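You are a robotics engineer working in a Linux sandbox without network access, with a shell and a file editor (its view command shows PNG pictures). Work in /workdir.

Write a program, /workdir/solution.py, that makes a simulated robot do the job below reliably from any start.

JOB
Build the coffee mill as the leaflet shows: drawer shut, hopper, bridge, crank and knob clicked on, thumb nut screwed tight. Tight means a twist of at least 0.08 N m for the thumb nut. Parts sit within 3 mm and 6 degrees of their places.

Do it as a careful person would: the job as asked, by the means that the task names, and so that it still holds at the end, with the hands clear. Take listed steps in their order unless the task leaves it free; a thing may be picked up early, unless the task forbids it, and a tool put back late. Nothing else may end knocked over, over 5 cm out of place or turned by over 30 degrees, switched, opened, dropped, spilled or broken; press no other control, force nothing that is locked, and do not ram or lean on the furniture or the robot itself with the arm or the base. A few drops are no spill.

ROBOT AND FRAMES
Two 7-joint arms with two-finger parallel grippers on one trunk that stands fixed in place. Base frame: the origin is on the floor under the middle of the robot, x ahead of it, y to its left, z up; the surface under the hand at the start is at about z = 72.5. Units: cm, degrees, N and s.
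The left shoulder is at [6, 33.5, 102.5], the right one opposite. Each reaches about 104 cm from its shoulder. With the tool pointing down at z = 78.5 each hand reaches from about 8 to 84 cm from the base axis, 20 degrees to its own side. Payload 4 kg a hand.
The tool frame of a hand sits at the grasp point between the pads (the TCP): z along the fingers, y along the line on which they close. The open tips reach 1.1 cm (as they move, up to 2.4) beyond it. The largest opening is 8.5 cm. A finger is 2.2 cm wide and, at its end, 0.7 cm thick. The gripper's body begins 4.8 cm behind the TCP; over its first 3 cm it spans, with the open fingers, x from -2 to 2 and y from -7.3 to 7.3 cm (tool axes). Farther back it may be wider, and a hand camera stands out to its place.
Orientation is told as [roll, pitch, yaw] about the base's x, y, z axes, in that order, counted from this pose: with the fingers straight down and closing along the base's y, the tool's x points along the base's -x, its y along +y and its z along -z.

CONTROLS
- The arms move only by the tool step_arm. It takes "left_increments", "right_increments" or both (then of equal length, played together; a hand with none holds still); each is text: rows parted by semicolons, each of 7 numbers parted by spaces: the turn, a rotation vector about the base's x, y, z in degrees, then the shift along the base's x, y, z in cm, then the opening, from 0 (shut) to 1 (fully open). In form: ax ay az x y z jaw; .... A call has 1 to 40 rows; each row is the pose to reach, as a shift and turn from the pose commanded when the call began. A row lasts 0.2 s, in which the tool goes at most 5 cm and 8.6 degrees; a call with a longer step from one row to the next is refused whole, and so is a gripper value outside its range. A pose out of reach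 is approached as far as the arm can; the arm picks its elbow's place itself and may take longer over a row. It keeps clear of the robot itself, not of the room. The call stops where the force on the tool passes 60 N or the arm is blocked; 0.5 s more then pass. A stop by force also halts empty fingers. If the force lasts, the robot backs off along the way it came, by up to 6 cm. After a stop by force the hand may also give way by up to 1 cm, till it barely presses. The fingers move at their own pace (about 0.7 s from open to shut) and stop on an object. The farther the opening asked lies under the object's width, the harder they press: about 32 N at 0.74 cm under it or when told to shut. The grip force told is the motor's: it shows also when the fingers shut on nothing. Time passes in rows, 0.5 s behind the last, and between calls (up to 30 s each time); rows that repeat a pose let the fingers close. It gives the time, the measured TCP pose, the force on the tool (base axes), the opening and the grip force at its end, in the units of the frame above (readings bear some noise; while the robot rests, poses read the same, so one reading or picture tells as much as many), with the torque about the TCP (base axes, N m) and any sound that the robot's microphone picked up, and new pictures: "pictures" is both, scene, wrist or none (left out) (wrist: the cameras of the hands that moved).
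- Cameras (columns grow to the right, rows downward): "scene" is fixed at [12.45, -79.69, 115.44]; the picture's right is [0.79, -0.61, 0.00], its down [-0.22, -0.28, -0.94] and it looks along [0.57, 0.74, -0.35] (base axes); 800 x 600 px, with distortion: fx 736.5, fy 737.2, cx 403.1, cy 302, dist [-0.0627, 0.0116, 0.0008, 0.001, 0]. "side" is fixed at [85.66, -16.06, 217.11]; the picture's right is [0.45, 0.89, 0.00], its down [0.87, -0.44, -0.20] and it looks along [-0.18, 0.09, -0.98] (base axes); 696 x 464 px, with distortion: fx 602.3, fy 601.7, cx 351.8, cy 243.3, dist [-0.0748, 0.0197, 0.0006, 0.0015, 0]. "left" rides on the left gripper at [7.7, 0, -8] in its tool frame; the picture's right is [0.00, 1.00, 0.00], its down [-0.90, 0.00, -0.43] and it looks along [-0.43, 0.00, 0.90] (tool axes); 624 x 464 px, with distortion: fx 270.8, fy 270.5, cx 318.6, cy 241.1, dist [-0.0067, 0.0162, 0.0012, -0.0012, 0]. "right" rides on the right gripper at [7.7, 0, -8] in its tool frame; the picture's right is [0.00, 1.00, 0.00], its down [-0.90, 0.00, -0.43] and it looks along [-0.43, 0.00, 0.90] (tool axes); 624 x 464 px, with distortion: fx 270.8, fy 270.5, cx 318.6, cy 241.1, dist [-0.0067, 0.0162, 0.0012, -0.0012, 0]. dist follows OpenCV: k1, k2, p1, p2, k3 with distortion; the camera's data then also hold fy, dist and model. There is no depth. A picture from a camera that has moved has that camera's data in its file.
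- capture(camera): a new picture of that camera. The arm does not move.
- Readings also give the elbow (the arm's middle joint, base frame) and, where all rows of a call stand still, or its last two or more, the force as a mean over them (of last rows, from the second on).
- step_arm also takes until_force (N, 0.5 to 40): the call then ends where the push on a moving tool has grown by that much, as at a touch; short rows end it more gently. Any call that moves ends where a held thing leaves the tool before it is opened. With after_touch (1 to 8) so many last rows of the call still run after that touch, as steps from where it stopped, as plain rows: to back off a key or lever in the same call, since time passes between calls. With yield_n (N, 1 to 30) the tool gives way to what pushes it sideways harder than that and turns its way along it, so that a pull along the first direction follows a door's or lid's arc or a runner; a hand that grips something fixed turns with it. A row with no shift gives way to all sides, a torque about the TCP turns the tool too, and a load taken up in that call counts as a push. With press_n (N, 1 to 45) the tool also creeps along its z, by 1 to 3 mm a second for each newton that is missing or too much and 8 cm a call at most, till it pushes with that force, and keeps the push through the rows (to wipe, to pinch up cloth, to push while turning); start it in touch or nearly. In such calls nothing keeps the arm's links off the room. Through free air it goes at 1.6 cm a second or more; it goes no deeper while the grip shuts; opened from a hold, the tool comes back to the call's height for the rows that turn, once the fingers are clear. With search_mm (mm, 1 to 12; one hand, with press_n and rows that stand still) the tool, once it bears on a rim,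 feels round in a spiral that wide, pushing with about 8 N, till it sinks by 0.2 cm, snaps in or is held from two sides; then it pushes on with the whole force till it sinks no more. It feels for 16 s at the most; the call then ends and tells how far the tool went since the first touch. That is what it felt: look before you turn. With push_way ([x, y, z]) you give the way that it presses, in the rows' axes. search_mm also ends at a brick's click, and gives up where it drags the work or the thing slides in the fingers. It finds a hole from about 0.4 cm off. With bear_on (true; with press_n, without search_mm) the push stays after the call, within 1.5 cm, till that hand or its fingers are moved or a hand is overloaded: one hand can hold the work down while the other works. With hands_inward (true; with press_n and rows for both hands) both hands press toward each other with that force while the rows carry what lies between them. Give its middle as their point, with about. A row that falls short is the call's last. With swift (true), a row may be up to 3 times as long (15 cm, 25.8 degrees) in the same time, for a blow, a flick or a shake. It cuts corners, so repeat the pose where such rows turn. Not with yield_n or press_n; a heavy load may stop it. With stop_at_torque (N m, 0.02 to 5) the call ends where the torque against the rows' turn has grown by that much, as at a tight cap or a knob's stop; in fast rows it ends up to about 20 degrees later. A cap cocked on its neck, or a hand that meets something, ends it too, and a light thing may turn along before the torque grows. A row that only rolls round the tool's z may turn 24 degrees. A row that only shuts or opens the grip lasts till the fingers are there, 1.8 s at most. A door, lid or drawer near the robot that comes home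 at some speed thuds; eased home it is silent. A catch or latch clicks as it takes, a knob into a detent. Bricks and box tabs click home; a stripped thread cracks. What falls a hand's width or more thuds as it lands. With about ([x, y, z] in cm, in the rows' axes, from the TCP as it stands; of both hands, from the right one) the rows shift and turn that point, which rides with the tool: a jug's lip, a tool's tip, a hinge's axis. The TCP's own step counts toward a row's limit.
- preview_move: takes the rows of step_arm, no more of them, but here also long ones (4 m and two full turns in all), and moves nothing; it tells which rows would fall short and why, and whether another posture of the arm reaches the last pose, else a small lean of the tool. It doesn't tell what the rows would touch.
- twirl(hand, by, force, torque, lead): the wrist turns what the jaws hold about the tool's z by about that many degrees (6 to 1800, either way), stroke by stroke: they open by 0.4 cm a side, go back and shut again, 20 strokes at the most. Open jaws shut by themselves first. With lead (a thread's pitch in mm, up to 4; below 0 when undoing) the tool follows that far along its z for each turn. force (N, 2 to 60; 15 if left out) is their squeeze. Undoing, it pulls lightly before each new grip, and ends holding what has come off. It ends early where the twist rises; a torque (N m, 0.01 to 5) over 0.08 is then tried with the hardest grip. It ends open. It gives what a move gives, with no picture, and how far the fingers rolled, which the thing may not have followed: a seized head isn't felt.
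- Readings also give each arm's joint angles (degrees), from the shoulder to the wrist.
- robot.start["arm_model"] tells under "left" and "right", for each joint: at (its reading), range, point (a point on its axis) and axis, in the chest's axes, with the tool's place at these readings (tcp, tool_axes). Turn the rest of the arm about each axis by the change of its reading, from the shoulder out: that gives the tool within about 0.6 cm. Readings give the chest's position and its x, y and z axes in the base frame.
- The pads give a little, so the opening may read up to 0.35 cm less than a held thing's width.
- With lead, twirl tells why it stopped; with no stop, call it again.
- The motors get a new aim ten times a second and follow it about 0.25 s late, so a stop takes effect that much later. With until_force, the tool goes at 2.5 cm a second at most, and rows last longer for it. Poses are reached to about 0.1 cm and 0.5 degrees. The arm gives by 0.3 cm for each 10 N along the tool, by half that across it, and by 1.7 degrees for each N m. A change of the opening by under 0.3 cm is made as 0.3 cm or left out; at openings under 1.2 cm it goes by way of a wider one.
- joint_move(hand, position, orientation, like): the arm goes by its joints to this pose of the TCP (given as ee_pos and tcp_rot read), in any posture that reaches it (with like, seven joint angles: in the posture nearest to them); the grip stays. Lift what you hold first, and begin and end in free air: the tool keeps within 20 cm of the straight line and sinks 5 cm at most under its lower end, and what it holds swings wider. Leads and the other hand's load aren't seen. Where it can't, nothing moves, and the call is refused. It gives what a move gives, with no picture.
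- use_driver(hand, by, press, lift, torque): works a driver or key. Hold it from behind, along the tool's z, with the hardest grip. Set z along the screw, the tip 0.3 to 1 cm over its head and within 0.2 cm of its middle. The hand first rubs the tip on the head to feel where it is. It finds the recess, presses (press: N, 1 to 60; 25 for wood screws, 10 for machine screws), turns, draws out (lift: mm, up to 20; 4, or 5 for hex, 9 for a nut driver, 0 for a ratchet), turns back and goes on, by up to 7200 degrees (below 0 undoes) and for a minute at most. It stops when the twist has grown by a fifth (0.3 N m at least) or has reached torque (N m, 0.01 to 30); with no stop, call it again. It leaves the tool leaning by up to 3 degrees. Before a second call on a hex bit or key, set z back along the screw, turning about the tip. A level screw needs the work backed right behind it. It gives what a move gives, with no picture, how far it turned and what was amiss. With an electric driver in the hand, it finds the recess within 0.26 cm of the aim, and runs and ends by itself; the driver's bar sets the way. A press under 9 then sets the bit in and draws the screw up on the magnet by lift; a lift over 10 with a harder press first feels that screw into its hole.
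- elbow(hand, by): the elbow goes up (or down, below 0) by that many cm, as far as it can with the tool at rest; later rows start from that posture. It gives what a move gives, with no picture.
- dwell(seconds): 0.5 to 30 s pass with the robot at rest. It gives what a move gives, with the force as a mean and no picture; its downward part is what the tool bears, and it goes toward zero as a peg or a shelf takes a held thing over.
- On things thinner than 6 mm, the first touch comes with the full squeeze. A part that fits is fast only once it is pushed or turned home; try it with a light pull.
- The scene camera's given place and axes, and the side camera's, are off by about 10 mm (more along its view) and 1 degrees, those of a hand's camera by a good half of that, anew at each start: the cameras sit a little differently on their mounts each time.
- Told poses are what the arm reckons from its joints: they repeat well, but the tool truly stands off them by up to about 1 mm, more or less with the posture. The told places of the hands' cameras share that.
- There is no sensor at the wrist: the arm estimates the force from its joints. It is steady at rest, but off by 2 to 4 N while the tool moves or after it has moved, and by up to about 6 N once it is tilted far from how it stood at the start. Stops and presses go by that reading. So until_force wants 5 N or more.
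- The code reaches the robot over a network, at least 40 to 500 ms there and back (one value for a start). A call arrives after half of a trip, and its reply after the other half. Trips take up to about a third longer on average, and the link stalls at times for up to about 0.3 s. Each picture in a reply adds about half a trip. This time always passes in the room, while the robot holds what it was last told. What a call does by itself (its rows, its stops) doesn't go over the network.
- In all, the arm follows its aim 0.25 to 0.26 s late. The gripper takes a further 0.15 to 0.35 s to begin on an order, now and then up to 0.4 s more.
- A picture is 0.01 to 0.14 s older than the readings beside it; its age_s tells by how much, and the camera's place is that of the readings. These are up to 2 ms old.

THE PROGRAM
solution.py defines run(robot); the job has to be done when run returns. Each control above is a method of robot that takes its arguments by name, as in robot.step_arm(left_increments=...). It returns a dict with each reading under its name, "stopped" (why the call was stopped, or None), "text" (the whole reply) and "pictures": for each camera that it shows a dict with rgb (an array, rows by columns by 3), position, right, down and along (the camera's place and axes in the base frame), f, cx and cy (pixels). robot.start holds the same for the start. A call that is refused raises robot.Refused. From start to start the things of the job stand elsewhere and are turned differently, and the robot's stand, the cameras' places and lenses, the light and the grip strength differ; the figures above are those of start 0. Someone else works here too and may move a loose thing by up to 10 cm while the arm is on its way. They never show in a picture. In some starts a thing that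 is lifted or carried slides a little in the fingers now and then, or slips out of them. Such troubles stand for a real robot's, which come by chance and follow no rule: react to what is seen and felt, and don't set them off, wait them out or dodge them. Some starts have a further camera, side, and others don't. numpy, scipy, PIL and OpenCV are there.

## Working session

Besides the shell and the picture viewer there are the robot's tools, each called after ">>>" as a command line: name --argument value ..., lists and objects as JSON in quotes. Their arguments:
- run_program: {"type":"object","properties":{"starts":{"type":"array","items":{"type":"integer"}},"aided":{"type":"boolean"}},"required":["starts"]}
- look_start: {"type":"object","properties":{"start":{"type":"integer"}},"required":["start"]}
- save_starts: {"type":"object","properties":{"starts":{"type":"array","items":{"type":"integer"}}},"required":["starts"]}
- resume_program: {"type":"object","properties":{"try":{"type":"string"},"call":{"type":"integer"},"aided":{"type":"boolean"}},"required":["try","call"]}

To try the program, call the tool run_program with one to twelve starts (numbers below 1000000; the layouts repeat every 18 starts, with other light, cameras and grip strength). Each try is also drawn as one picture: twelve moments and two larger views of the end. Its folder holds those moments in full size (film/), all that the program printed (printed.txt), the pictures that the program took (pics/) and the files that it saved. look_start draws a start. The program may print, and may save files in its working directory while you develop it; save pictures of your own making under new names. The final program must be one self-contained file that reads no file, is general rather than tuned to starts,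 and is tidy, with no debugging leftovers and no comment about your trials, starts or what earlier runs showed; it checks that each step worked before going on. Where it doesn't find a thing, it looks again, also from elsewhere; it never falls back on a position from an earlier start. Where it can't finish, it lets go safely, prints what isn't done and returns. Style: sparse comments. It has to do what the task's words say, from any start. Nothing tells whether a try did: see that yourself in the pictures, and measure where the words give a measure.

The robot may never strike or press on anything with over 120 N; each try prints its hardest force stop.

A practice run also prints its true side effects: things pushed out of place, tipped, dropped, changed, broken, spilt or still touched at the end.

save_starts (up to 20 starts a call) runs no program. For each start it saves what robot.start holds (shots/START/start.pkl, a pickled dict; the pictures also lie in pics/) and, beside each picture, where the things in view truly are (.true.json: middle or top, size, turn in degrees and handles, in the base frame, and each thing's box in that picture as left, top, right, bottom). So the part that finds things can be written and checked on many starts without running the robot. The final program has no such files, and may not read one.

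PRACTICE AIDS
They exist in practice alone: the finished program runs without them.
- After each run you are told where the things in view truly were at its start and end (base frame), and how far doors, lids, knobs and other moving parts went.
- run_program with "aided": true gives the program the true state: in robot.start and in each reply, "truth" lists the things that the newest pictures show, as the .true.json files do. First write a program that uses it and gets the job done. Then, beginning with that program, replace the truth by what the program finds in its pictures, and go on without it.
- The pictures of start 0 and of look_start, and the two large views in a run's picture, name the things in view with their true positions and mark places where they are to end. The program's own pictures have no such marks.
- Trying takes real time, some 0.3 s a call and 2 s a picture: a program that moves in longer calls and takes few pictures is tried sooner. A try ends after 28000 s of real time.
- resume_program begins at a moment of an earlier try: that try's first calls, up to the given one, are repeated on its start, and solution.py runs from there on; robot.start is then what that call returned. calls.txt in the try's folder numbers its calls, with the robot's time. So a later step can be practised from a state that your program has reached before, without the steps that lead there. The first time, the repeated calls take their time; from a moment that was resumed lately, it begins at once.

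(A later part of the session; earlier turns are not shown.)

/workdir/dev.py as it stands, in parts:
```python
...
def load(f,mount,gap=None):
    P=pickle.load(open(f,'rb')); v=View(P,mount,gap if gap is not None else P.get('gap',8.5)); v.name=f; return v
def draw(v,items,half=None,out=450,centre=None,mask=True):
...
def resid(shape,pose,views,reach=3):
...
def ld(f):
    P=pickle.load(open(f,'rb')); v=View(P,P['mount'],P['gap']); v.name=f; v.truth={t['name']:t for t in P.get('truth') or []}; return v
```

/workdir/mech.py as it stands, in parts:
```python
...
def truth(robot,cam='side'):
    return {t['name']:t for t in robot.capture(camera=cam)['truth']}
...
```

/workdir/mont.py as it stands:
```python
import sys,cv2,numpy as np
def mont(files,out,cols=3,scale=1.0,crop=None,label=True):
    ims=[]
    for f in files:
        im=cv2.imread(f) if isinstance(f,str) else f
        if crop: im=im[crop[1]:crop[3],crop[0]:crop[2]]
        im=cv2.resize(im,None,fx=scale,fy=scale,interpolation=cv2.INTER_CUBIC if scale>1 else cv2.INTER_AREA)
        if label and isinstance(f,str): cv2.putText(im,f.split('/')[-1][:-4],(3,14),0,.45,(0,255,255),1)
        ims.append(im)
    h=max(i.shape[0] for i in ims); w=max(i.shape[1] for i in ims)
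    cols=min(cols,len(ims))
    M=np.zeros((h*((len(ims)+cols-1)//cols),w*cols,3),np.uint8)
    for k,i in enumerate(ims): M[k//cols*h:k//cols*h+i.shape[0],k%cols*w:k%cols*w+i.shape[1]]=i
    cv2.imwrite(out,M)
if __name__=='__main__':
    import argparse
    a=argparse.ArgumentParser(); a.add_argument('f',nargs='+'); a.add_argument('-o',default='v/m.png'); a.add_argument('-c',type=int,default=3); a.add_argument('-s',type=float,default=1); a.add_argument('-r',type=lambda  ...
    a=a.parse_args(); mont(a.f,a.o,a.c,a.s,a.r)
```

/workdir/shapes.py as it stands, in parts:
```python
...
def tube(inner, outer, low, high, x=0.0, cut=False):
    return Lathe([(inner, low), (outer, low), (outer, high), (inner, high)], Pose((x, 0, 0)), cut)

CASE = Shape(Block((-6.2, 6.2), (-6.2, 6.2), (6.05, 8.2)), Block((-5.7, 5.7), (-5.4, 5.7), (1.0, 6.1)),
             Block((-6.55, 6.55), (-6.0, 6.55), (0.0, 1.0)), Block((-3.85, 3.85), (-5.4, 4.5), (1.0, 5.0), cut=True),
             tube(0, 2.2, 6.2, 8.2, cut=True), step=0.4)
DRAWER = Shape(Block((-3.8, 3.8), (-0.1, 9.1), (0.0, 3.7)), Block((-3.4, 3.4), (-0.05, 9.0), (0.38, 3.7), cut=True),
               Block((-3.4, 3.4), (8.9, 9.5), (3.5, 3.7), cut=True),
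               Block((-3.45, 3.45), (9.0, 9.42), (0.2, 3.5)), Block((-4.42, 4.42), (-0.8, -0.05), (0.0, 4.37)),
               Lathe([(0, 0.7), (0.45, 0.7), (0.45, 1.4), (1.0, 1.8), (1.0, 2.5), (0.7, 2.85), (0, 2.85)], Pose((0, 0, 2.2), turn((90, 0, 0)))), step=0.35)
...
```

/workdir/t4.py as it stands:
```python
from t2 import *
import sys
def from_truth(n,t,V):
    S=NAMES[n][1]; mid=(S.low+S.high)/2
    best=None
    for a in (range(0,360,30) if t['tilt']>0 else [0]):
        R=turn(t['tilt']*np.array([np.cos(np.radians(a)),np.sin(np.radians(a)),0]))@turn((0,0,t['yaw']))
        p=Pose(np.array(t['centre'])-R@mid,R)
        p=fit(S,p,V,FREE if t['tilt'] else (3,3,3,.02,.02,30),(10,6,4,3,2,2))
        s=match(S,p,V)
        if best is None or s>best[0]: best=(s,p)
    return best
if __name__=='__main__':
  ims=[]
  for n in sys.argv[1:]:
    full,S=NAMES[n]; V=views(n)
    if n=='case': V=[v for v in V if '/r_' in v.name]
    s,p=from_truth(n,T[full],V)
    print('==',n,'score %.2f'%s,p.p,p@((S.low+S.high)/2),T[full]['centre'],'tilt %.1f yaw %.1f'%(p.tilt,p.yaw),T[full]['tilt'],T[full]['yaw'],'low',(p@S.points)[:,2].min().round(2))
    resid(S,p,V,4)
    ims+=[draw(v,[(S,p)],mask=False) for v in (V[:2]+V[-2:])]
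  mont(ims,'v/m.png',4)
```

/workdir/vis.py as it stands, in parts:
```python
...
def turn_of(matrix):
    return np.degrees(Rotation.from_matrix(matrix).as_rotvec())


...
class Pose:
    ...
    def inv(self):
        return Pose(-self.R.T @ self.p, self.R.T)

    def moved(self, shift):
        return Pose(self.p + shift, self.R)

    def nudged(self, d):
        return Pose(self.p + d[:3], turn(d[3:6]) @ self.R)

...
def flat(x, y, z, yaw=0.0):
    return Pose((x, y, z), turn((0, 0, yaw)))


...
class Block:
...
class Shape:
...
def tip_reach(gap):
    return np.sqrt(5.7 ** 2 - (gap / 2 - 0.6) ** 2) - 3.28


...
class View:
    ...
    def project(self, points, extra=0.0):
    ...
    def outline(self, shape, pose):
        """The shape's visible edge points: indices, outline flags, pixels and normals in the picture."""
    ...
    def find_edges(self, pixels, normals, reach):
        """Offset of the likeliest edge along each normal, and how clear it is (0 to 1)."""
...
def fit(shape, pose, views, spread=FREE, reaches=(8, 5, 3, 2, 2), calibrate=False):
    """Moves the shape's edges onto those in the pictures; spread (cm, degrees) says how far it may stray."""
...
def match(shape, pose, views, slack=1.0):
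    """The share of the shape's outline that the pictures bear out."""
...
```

View /workdir/v/m.png

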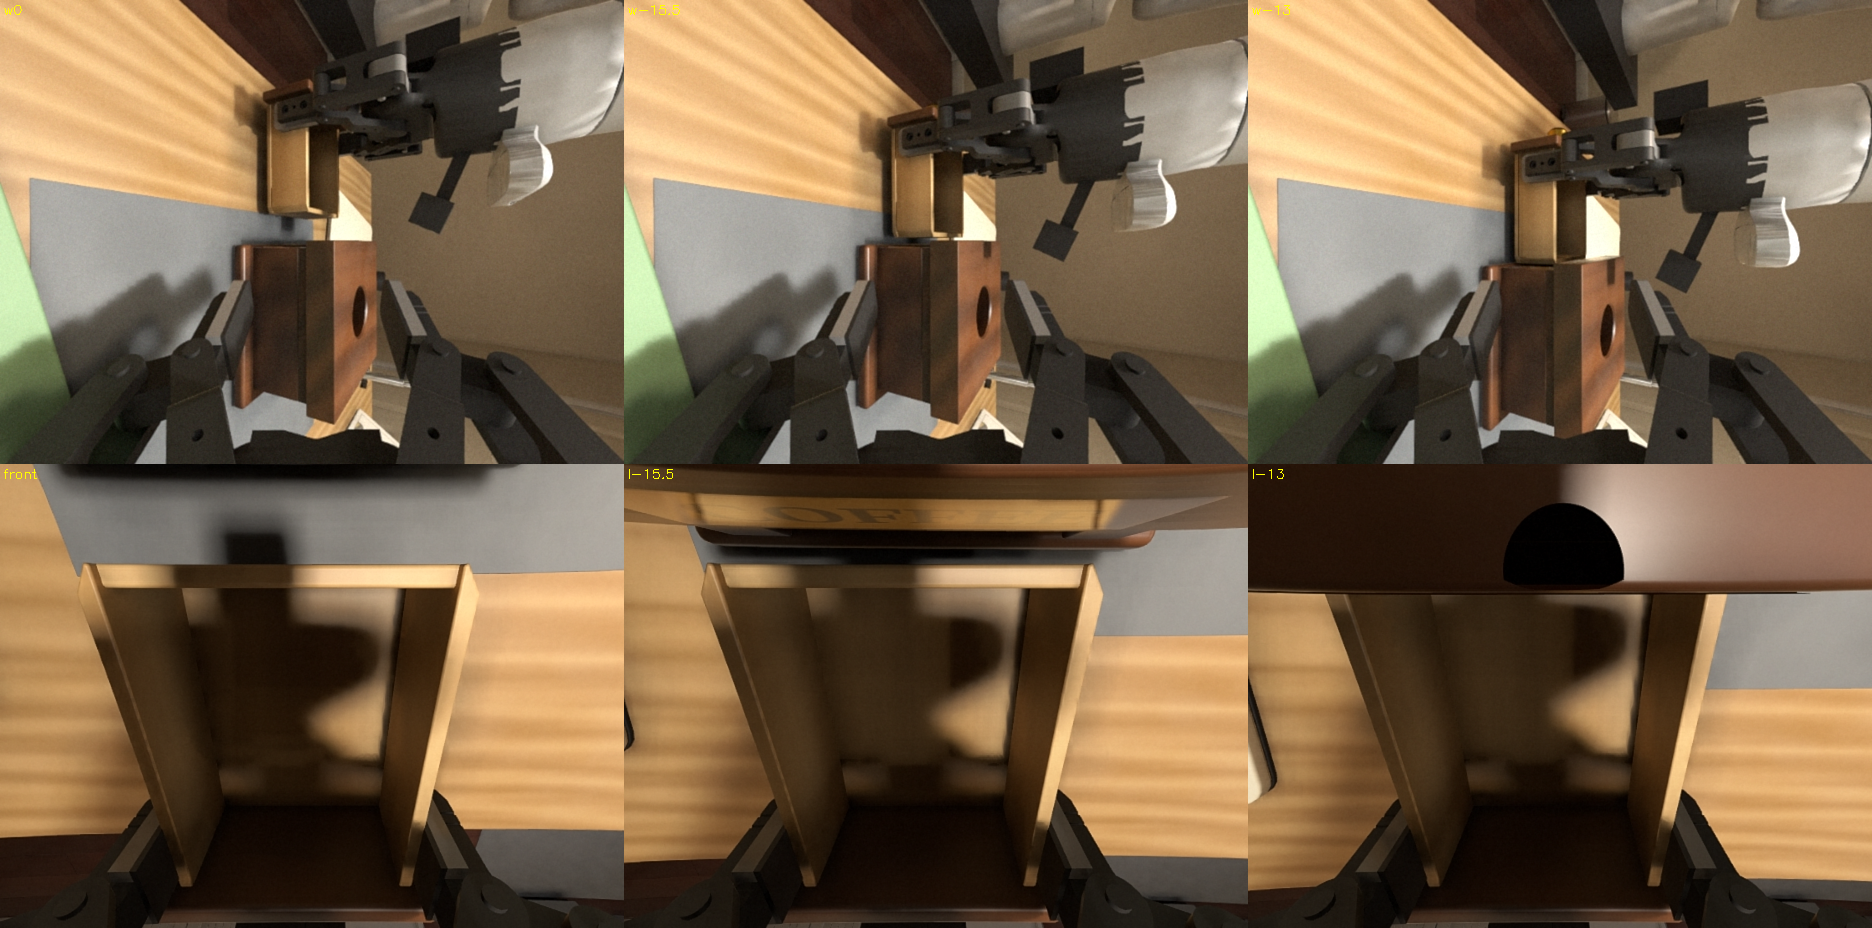

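```bash
cd /workdir; cat > t7.py <<'E'
from dev import *
from shapes import *
import pickle
S=pickle.load(open('state.pkl','rb')); case=S['case']; case.p[2]=72.5
d='runs/011_start27/'
v=ld(d+'l-15.5.pkl'); 
for x0 in (-0.2,0,0.2):
    inh=S['inh'].moved((x0,0,0))
    q=fit(DRAWER,v.tool@inh.inv(),[v],(.3,.3,.3,2,2,2)); print((q.inv()@v.tool).p,match(DRAWER,q,[v]), (case.inv()@q).p, turn_of((case.inv()@q).R))
w=ld(d+'w-15.5.pkl'); q2=fit(DRAWER,q,[w],(.3,.3,.3,.1,.1,.1)); c2=fit(CASE,case,[w],(.3,.3,.3,.1,.1,.1)); print(q.p,q2.p,c2.p)
mont([draw(v,[(DRAWER,q),(CASE,case)],out=900,half=300,centre=q@(0,6,3.7)),draw(w,[(DRAWER,q2),(CASE,c2)],out=900,half=90,centre=case@(5,-6,4))],'v/m.png',2)
E
python3 t7.py
```

```text
[-0.188  1.482  2.764] 0.3949939640640753 [ -0.025 -15.439   1.009] [ 0.381 -0.031  0.276]
[-0.127  1.48   2.7  ] 0.37649600792384136 [ -0.041 -15.429   1.071] [ 0.573 -0.992  0.239]
[0.254 1.482 2.705] 0.3955976695207422 [ -0.415 -15.445   1.065] [ 0.33  -1.109  0.293]
[42.593 -3.486 73.565] [42.52  -3.918 73.547] [58.149 -3.876 72.516]
```

View /workdir/v/m.png

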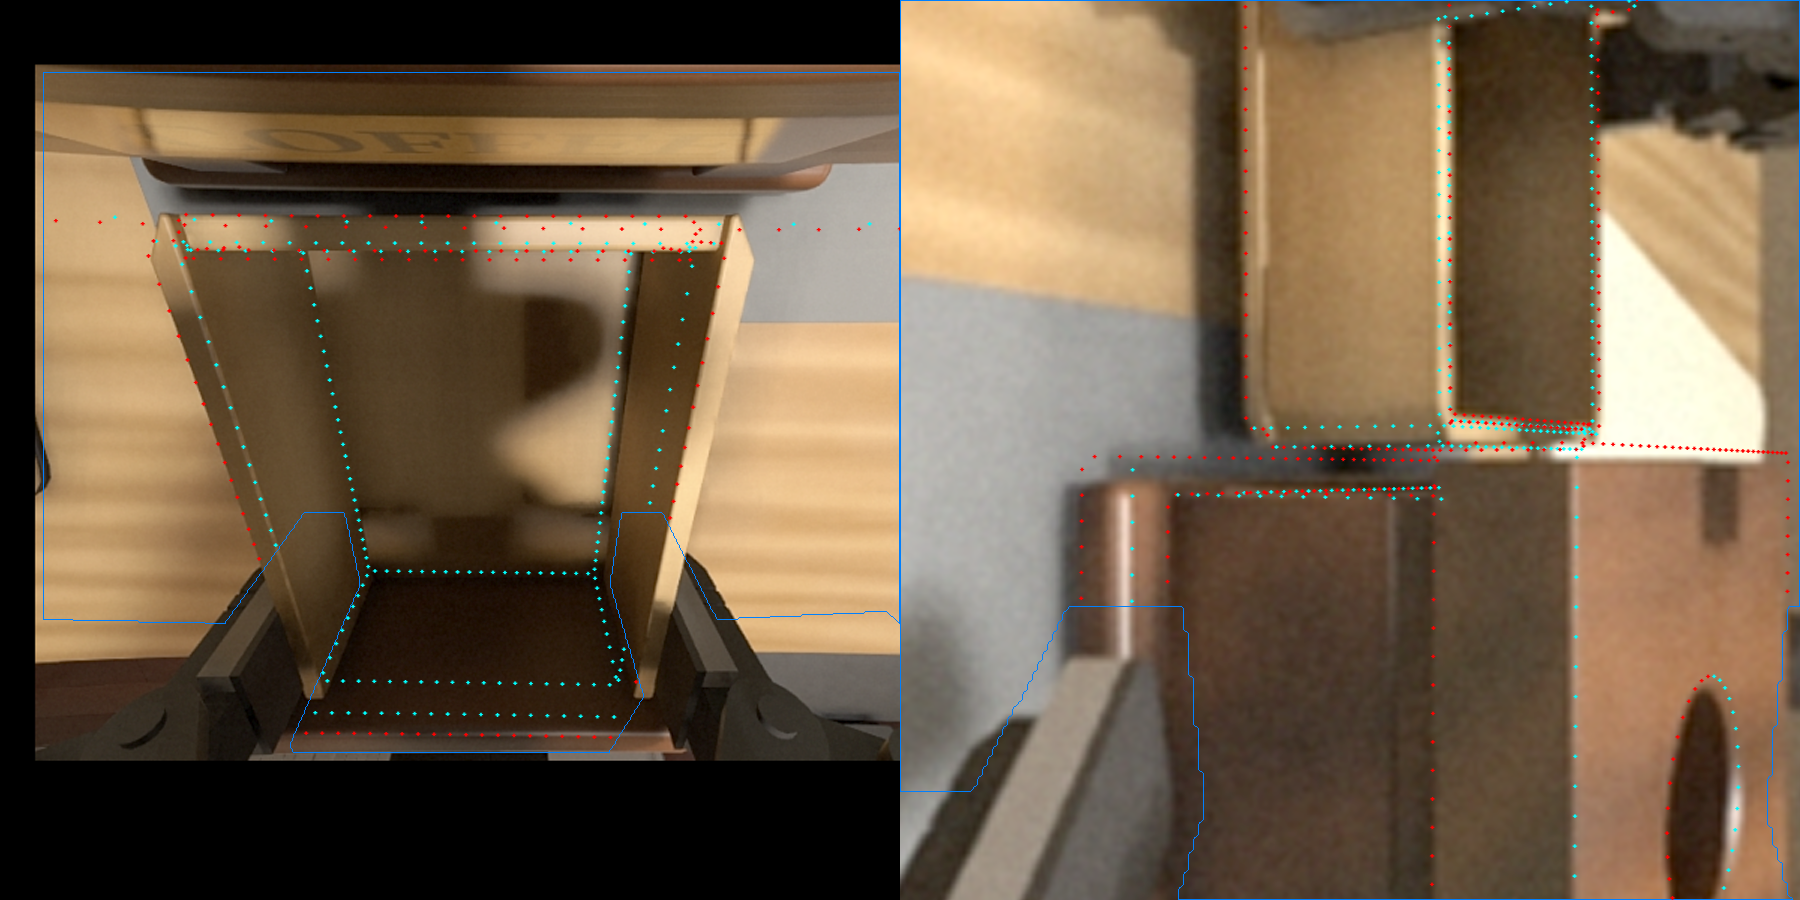

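```bash
cd /workdir; cat > t8.py <<'E'
from dev import *
from shapes import *
import pickle
S=pickle.load(open('state.pkl','rb')); case=S['case']
V=[ld(f'runs/009_start27/case_{k}.pkl') for k in range(2)]
w=ld('runs/011_start27/w0.pkl')
print(match(CASE,case,V))
mont([draw(v,[(CASE,case)],out=650) for v in V+[w]],'v/m.png',3)
print(sorted(glob.glob('runs/006_start27/*.pkl'))[:30], glob.glob('runs/008_start27/*.pkl'))
E
python3 t8.py; cat t5.py t3.py; cat runs/008_start27/printed.txt | cut -c1-200
```

```text
0.6772721264731467
['runs/006_start27/l_case_0.pkl', 'runs/006_start27/l_case_1.pkl', 'runs/006_start27/l_case_10.pkl', 'runs/006_start27/l_case_11.pkl', 'runs/006_start27/l_case_2.pkl', 'runs/006_start27/l_case_3.pkl', 'runs/006_start27/l_case_4.pkl', 'runs/006_start27/l_case_5.pkl', 'runs/006_start27/l_case_6.pkl', 'runs/006_start27/l_case_7.pkl', 'runs/006_start27/l_case_8.pkl', 'runs/006_start27/l_case_9.pkl', 'runs/006_start27/r_case_0.pkl', 'runs/006_start27/r_case_1.pkl', 'runs/006_start27/r_case_10.pkl', 'runs/006_start27/r_case_11.pkl', 'runs/006_start27/r_case_2.pkl', 'runs/006_start27/r_case_3.pkl', 'runs/006_start27/r_case_4.pkl', 'runs/006_start27/r_case_5.pkl', 'runs/006_start27/r_case_6.pkl', 'runs/006_start27/r_case_7.pkl', 'runs/006_start27/r_case_8.pkl', 'runs/006_start27/r_case_9.pkl', 'runs/006_start27/r_collar_0.pkl', 'runs/006_start27/r_collar_1.pkl', 'runs/006_start27/r_collar_2.pkl', 'runs/006_start27/r_collar_3.pkl', 'runs/006_start27/r_knob_0.pkl', 'runs/006_start27/r_knob_1.pkl'] ['runs/008_start27/cal_l0.pkl', 'runs/008_start27/cal_l1.pkl', 'runs/008_start27/hold1.pkl', 'runs/008_start27/cal_r1.pkl', 'runs/008_start27/cal_r0.pkl', 'runs/008_start27/cal_r4.pkl', 'runs/008_start27/cal_l4.pkl', 'runs/008_start27/cal_r2.pkl', 'runs/008_start27/hold0.pkl',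 'runs/008_start27/cal_r3.pkl', 'runs/008_start27/cal_l2.pkl', 'runs/008_start27/cal_l3.pkl']
from t4 import *
S=pickle.load(open('state.pkl','rb'))
D2='runs/009_start27/'
V=[ld(D2+f'drawer_{k}.pkl') for k in range(3)]
s,p=from_truth('drawer',S['T']['grounds drawer'],V); print(s,p.p); resid(DRAWER,p,V,4)
v=ld(D2+'hold1.pkl'); ph=fit(DRAWER,v.tool@S['inh'].inv(),[v],(.3,.3,.3,2,2,2)); w=ld(D2+'dside.pkl')
ims=[draw(x,[(DRAWER,p)],out=600) for x in V]+[draw(v,[(DRAWER,ph)],out=600),draw(w,[(DRAWER,ph)],out=600)]
V=views('case'); V=[v for v in V if '/r_' in v.name]; c=fit(CASE,M['rcase'],V,LEVEL,(2,2)); resid(CASE,c,V,4)
ims+=[draw(V[-1],[(CASE,c)],out=600)]
mont(ims,'v/m.png',3)
from t2 import *
ims=[]
for n,full,zt in [('crank','mill crank',74.2),('bridge','bearing bridge',74.7),('hopper','bean hopper',77.1)]:
    c=np.array(T[full]['centre']); V=views(n)
    top=flat(c[0],c[1],zt,T[full]['yaw'])
    d=top.R[:,1]*np.sign(top.R[:,1]@(V[3].pose().p-c))
    ims+=[ortho(v,top,6,50) for v in V[1:2]]+[ortho(V[0],top,6,50),ortho(V[3],Pose(c,np.array([np.cross(UP,d),UP,d]).T),6,50) if n!='hopper' else side(V[3],c,6,50)]
mont(ims,'v/m.png',3)
ims=[]
V=views('drawer'); t=T['grounds drawer']; c=np.array(t['centre'])
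top=flat(c[0],c[1],77.0,t['yaw'])
ims+=[ortho(v,top,8,37.5) for v in V[:2]]
ims+=[cv2.resize(v.rgb[100:380,180:460,::-1],(600,600),interpolation=cv2.INTER_CUBIC) for v in V[2:]]
V=views('case'); 
ims+=[ortho(V[-1],M['rcase']@Pose((0,-6,4),turn((90,0,0))),8,37.5)]
V=views('spindle'); c=np.array(T['burr spindle']['centre'])
ims+=[side(V[3],c+[0,0,4],3,100),side(V[4],c+[0,0,-3],4,75),ortho(V[1],Pose(c+[0,0,5.0]),2,150)]
mont(ims,'v/m2.png',3)
calib left [ 0.71 -0.59  1.07 -0.4   0.36  0.02] [56.75 -8.31 72.43] 13.413505740875253 0.6026193226047342
calib right [ 0.07  0.16 -1.38 -0.01  0.21 -0.26] [56.84 -8.44 72.36] 13.825378108929833 0.6209125351774181
above: t=39.0 at=[60.74 -7.5  86.09] aim=[60.78 -7.47 86.07] gap=6.24 grip=0.1 F=[-1.  -0.2 -0.4] T=[0.09, -0.23, 0.09] stop=None 
down: t=41.6 at=[60.74 -7.49 81.03] aim=[60.78 -7.47 81.07] gap=6.19 grip=0.0 F=[0.3 1.1 0.2] T=[-0.15, 0.2, 0.16] stop=None 
grip: t=43.5 at=[60.67 -7.51 81.11] aim=[60.78 -7.47 81.07] gap=4.17 grip=34.7 F=[-2.3 -1.2  1.5] T=[-0.02, 0.1, 0.16] stop=None 
lift: t=46.7 at=[60.8  -7.41 83.05] aim=[60.7 -7.5 83.1] gap=4.17 grip=35.0 F=[ 0.8  0.1 -6.5] T=[0.01, -0.06, 0.04] stop=None 
  truth case [56.8, -8.1, 78.5] yaw 13.0 tilt 0 [74.4, 82.7]
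moved: t=51.0 at=[58.05 -8.01 83.22] aim=[58.   -8.05 83.21] gap=4.17 grip=34.5 F=[ 1.4  1.3 -6.4] T=[-0.31, 0.21, 0.03] stop=None 
  truth case [58.2, -4.1, 78.7] yaw -90.0 tilt 0 [74.6, 82.8]
down: t=52.8 at=[58.11 -7.98 81.16] aim=[58.   -8.05 81.21] gap=4.17 grip=34.8 F=[ 0.8  1.1 -6.1] T=[-0.43, 0.13, 0.2] stop=None 
  truth case [58.3, -4.1, 76.6] yaw -90.0 tilt 0 [72.5, 80.7]
```

View /workdir/v/m.png

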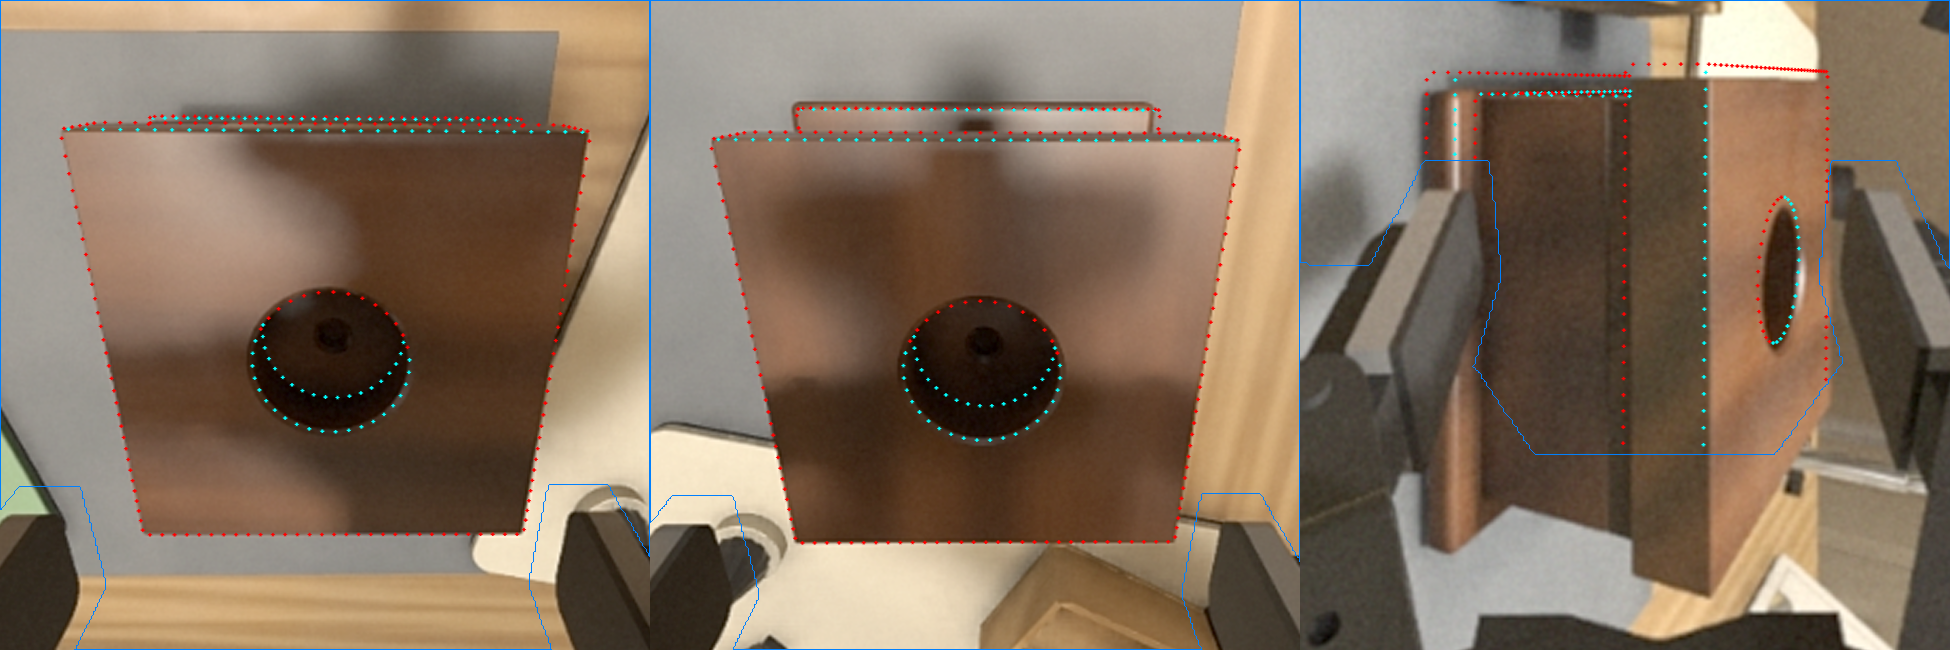

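```bash
cd /workdir; cat t2.py; cat t1.py; cat > t9.py <<'E'
from dev import *
from shapes import *
import sys
def top(h=6.2,r=2.2): return Shape(Block((-h,h),(-h,h),(8.1,8.2)),tube(0,r,8.0,8.2,cut=True),step=0.3)
def collect(S,pose,V,reach=3,only=None):
    out=[]
    for v in V:
        idx,outer,px,n=v.outline(S,pose)
        keep=S.points[idx][:,2]>8.19
        idx,px,n=idx[keep],px[keep],n[keep]
        off,cl=v.find_edges(px,n,reach)
        out.append((v,S.points[idx],px+n*off[:,None],n,cl))
    return out
from scipy.optimize import least_squares
def bundle(V,pose,free_f=False,fixs=None):
    m=V[0].mount
    S=top()
    pose=fit(CASE,pose,V,(3,3,1,.01,.01,10),(20,14,10,6,4,3,2,2),True)
    h,r=6.2,2.25
    f0=V[0].focal.copy(); fs=1
    for it in range(3):
        S=top(h,r); D=collect(S,pose,V,3 if it==0 else 2)
        m0=m.copy()
        def res(x):
            p=pose.nudged(np.array([x[0],x[1],x[2],0,0,x[3]])); R=[]
            for v,P,q,n,cl in D:
                v.focal=f0*(fs+x[12]*free_f)
                hole=np.hypot(P[:,0],P[:,1])<3
                Q=P.copy(); Q[:,:2]*=np.where(hole,(r+x[11])/r,(h+x[10])/h)[:,None]
                R.append(((v.project(p@Q,x[4:10])-q)*n).sum(1)*np.sqrt(cl))
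            return np.concatenate(R+[[x[12]*.01, x[10]*(1000 if fixs else 0)]])
        s=least_squares(res,np.zeros(13),loss='cauchy',f_scale=0.5,x_scale=[1]*12+[.05],diff_step=None); x=s.x
        pose=pose.nudged(np.array([x[0],x[1],x[2],0,0,x[3]])); m+=x[4:10]; h+=x[10]; r+=x[11]; fs+=x[12]*free_f
        for v in V: v.focal=f0*fs
    print(len(V),'mount',m,'case',pose.p,'%.2f'%pose.yaw,'h %.3f r %.3f f %.4f'%(h,r,fs),'rms %.3f'%np.sqrt(np.median(s.fun**2)))
    return pose
if __name__=='__main__':
  for d,pat,c in [('006_start27','l_case_*',flat(56.77,-8.39,72.5,13)),('006_start27','r_case_*',flat(56.77,-8.39,72.5,13)),('008_start27','cal_l*',flat(56.77,-8.39,72.5,13)),('008_start27','cal_r*',flat(56.77,-8.39,72.5,13))]:
    for ff,fx in ((0,1),(0,0),(1,0)):
        m=np.zeros(6); V=[load(f,m) for f in sorted(glob.glob(f'runs/{d}/{pat}.pkl'))]
        print(d,pat,ff,fx,end=' '); bundle(V,c,ff,fx)
E
python3 t9.py
```

```text
from dev import *
from shapes import *
import json
D='runs/007_start22/'
T=json.load(open(D+'truth.json'))
M={}
for h in 'rl':
    m=M[h]=np.zeros(6)
    V=[load(D+f'{h}_case_{k}.pkl',m) for k in range(6)]
    t=T['coffee mill case']
    p=flat(*t['centre'][:2],72.5,t['yaw'])
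    p=fit(CASE,p,V,(3,3,1,.01,.01,10),(20,14,10,6,4,3,2,2),True)
    M[h+'case']=p
    if __name__=='__main__':
      print(p.p,p.yaw,m,match(CASE,p,V))
      for v in V:
        P=pickle.load(open(v.name,'rb')); print(v.tool.p-P['ee'],turn_of(v.tool.R@P['eeR'].T))
def views(n):
    return [load(f,M[f.split('/')[-1][0]]) for f in sorted(glob.glob(D+f'?_{n}_?.pkl'))]
def side(v,c,half,res):
    # picture rectified on the vertical plane through c that faces the camera
    d=v.pose().p-c; d[2]=0; d=unit(d)
    return ortho(v,Pose(c,np.array([np.cross(UP,d),UP,d]).T),half,res)
if __name__=='__main__':
    ims=[]
    for n,full in [('collar','notched collar'),('nut','thumb nut'),('knob','crank knob'),('ring','burr ring')]:
        c=np.array(T[full]['centre']); V=views(n)
        top=c.copy(); top[2]=T[full]['foot_top_z'][1] if n!='knob' else c[2]
        ims+=[ortho(v,Pose(top),3,75) for v in V[:3]]+[side(V[3],c,3,75)]
    mont(ims,'v/m.png',4)
from dev import *
import time
CASE=Shape(Block((-6.2,6.2),(-6.2,6.2),(6.0,8.2)),Lathe([(0,6.2),(2.2,6.2),(2.2,8.2),(2.2,9),(0,9)],cut=True),step=0.4)
for h in 'rl':
    m=np.zeros(6)
    V=[load(f'runs/006_start27/{h}_case_{k}.pkl',m) for k in range(12)]
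    p=flat(56.7,-8.1,72.5,13)
    t=time.time()
    p=fit(CASE,p,V,(3,3,1,.01,.01,10),(20,14,10,6,4,3,2,2),True)
    print(time.time()-t,p.p,p.yaw,m,match(CASE,p,V))
    resid(CASE,p,V,5)
    if h=='r': mont([draw(v,[(CASE,p)],half=200) for v in V],'v/m.png',4)
006_start27 l_case_* 0 1 12 mount [ 0.678 -0.449  1.595 -0.001  0.333 -0.011] case [56.759 -8.299 72.444] 13.44 h 5.983 r 2.096 f 1.0000 rms 0.258
006_start27 l_case_* 0 0 12 mount [ 0.665 -0.428  1.746  0.054  0.348 -0.002] case [56.76  -8.296 72.443] 13.43 h 5.925 r 2.074 f 1.0000 rms 0.260
006_start27 l_case_* 1 0 12 mount [ 0.666 -0.443  1.741 -0.005  0.327  0.001] case [56.758 -8.294 72.425] 13.44 h 5.879 r 2.059 f 1.0095 rms 0.262
006_start27 r_case_* 0 1 12 mount [ 0.141 -0.059 -1.567 -0.647  0.089 -0.178] case [56.87  -8.442 72.542] 13.70 h 6.199 r 2.279 f 1.0000 rms 0.349
006_start27 r_case_* 0 0 12 mount [ 0.074  0.149 -0.68  -0.052  0.227  0.085] case [56.862 -8.428 72.496] 13.42 h 5.917 r 2.091 f 1.0000 rms 0.259
006_start27 r_case_* 1 0 12 mount [ 0.077  0.144 -0.689 -0.064  0.22   0.097] case [56.862 -8.428 72.493] 13.41 h 5.917 r 2.090 f 1.0007 rms 0.264
008_start27 cal_l* 0 1 5 mount [ 0.663 -0.53   1.036 -0.224  0.524 -0.362] case [56.732 -8.305 72.447] 13.76 h 6.200 r 2.167 f 1.0000 rms 0.305
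008_start27 cal_l* 0 0 5 mount [ 0.635 -0.446  1.526 -0.061  0.536 -0.158] case [56.733 -8.292 72.497] 13.61 h 5.986 r 2.100 f 1.0000 rms 0.242
008_start27 cal_l* 1 0 5 mount [ 0.627 -0.457  1.519 -0.124  0.533 -0.071] case [56.732 -8.289 72.475] 13.53 h 5.916 r 2.074 f 1.0144 rms 0.230
008_start27 cal_r* 0 1 5 mount [ 0.061  0.22  -1.498  0.106  0.195 -0.102] case [56.831 -8.45  72.446] 13.56 h 6.200 r 2.206 f 1.0000 rms 0.306
008_start27 cal_r* 0 0 5 mount [ 0.111  0.291 -0.962  0.237 -0.013  0.548] case [56.811 -8.445 72.538] 12.81 h 5.991 r 2.179 f 1.0000 rms 0.316
008_start27 cal_r* 1 0 5 mount [ 0.129  0.268 -0.954  0.201 -0.047  0.486] case [56.815 -8.445 72.554] 12.89 h 6.100 r 2.239 f 0.9805 rms 0.314
```

```bash
cd /workdir; ls runs/007_start22/*.pkl | sed 's/.*\///' | tr '\n' ' '; cat > t10.py <<'E'
from dev import *
fs=sorted(glob.glob('runs/007_start22/l_gap_*.pkl'))
ims=[]
for f in fs[:6]:
    v=load(f,np.zeros(6)); im=v.rgb[250:,130:510,::-1]; ims.append(cv2.resize((255*(im/255.)**0.6).astype(np.uint8),None,fx=2.4,fy=2.4,interpolation=cv2.INTER_CUBIC)); print(f,v.gap)
mont(ims,'v/m.png',2)
E
python3 t10.py
```

```text
l_bridge_0.pkl l_bridge_1.pkl l_bridge_2.pkl l_bridge_3.pkl l_case_0.pkl l_case_1.pkl l_case_2.pkl l_case_3.pkl l_case_4.pkl l_case_5.pkl l_drawer_0.pkl l_drawer_1.pkl l_drawer_2.pkl l_drawer_3.pkl l_drawer_4.pkl l_gap_0.pkl l_gap_15.pkl l_gap_35.pkl l_gap_60.pkl l_gap_85.pkl l_ring_0.pkl l_ring_1.pkl l_ring_2.pkl l_ring_3.pkl l_spindle_0.pkl l_spindle_1.pkl l_spindle_2.pkl l_spindle_3.pkl l_spindle_4.pkl r_case_0.pkl r_case_1.pkl r_case_2.pkl r_case_3.pkl r_case_4.pkl r_case_5.pkl r_case_6.pkl r_collar_0.pkl r_collar_1.pkl r_collar_2.pkl r_collar_3.pkl r_crank_0.pkl r_crank_1.pkl r_crank_2.pkl r_crank_3.pkl r_hopper_0.pkl r_hopper_1.pkl r_hopper_2.pkl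 r_hopper_3.pkl r_knob_0.pkl r_knob_1.pkl r_knob_2.pkl r_knob_3.pkl r_nut_0.pkl r_nut_1.pkl r_nut_2.pkl r_nut_3.pkl runs/007_start22/l_gap_0.pkl 0.0
runs/007_start22/l_gap_15.pkl 1.25
runs/007_start22/l_gap_35.pkl 2.91
runs/007_start22/l_gap_60.pkl 5.12
runs/007_start22/l_gap_85.pkl 7.23
```

View /workdir/v/m.png

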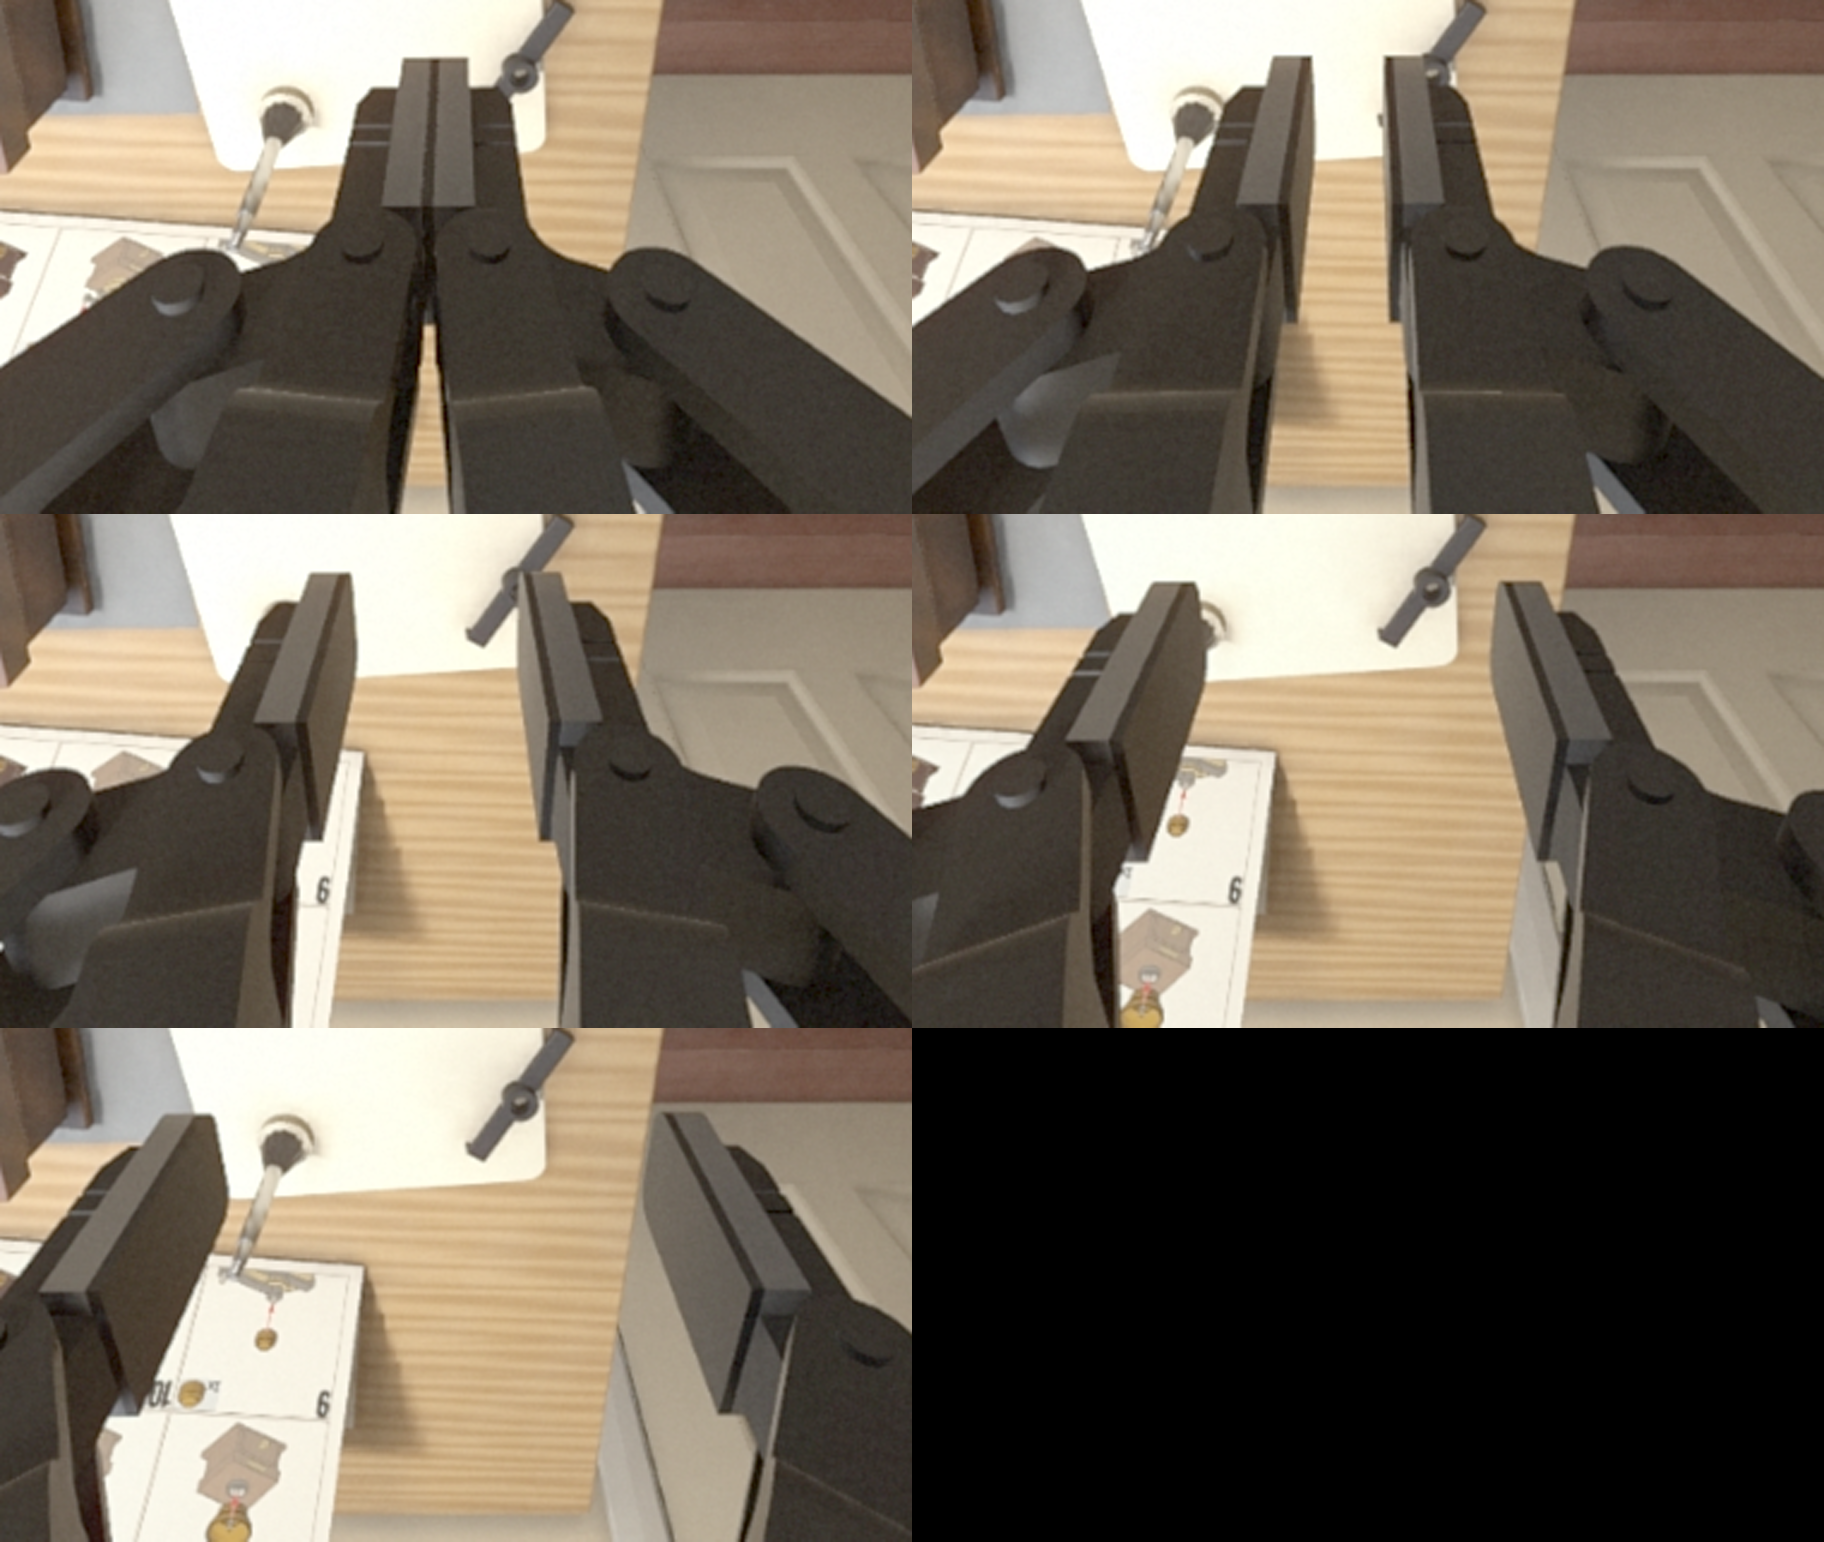

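```bash
cd /workdir; cat > t11.py <<'E'
from t9 import *
from scipy.optimize import least_squares
def pads(gap,tip,th=0.75,ln=3.75,w=1.1):
    return Shape(*[Block((-w,w),sorted((s*gap/2,s*(gap/2+th))),(tip-ln,tip)) for s in (1,-1)],step=0.15)
M={}
sets={'27l':('006_start27/l_case_*',flat(56.77,-8.39,72.5,13)),'27r':('006_start27/r_case_*',flat(56.77,-8.39,72.5,13))}
import json; T=json.load(open('runs/007_start22/truth.json')); t=T['coffee mill case']; c22=flat(*t['centre'][:2],72.5,t['yaw'])
sets['22l']=('007_start22/l_case_*',c22); sets['22r']=('007_start22/r_case_*',c22)
ims=[]
for k,(pat,c) in sets.items():
    m=M[k]=np.zeros(6); V=[load(f,m) for f in sorted(glob.glob(f'runs/{pat}.pkl'))]
    print(k,end=' '); M[k+'case']=bundle(V,c)
pickle.dump(M,open('mounts.pkl','wb'))
E
python3 t11.py; cat > t12.py <<'E'
from dev import *
M=pickle.load(open('mounts.pkl','rb'))
def pads(gap,tip,th=0.75,ln=3.75,w=1.1):
    return Shape(*[Block((-w,w),sorted((s*gap/2,s*(gap/2+th))),(tip-ln,tip)) for s in (1,-1)],step=0.15)
ims=[]
for k,pat in [('27l','006_start27/l_case_[0-5]'),('27r','006_start27/r_case_[0-5]'),('22l','007_start22/l_case_*'),('22r','007_start22/r_case_*')]+[('22l',f'007_start22/l_gap_{g}') for g in (0,15,35,60,85)]:
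    V=[load(f,M[k]) for f in sorted(glob.glob(f'runs/{pat}.pkl'))]
    T0=V[0].told
    for v in V: v.clear[3:-3,3:-3]=1; v.told=T0; v.tool=V[0].tool
    g=V[0].gap; S=pads(g,tip_reach(g))
    p=fit(S,V[0].tool,V,(.3,.3,.3,.01,.01,.01),(5,4,3,2,2)); print(k,pat,g,'shift',V[0].tool.inv()@p.p,'match %.2f'%match(S,p,V))
    if k in('27l','27r') and 0: resid(S,p,V)
    ims.append(draw(V[0],[(S,p)],out=600,mask=False))
mont([i[150:450] for i in ims],'v/m.png',3)
E
python3 t12.py
```

```text
27l 12 mount [ 0.665 -0.428  1.746  0.054  0.348 -0.002] case [56.76  -8.296 72.443] 13.43 h 5.925 r 2.074 f 1.0000 rms 0.260
27r 12 mount [ 0.074  0.149 -0.68  -0.052  0.227  0.085] case [56.862 -8.428 72.496] 13.42 h 5.917 r 2.091 f 1.0000 rms 0.259
22l 6 mount [ 0.327  0.377  1.029  0.061 -0.11   0.261] case [55.416 -8.513 72.615] -96.88 h 5.924 r 2.230 f 1.0000 rms 0.208
22r 7 mount [-0.427 -0.098 -0.747  0.297  0.167 -0.319] case [55.584 -8.599 72.542] -96.85 h 5.996 r 2.226 f 1.0000 rms 0.220
27l 006_start27/l_case_[0-5] 8.5 shift [-0.078  0.011  0.118] match 0.38
27r 006_start27/r_case_[0-5] 8.5 shift [-0.074  0.023  0.108] match 0.38
22l 007_start22/l_case_* 8.53 shift [-0.093 -0.017  0.108] match 0.45
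22r 007_start22/r_case_* 8.53 shift [ 0.027 -0.03  -0.117] match 0.40
22l 007_start22/l_gap_0 0.0 shift [-0.079  0.052  0.081] match 0.27
22l 007_start22/l_gap_15 1.25 shift [-0.475 -0.04   0.341] match 0.54
22l 007_start22/l_gap_35 2.91 shift [ 0.009 -0.014  0.019] match 0.44
22l 007_start22/l_gap_60 5.12 shift [-0.056 -0.018  0.08 ] match 0.42
22l 007_start22/l_gap_85 7.23 shift [-0.079 -0.024  0.098] match 0.42
```

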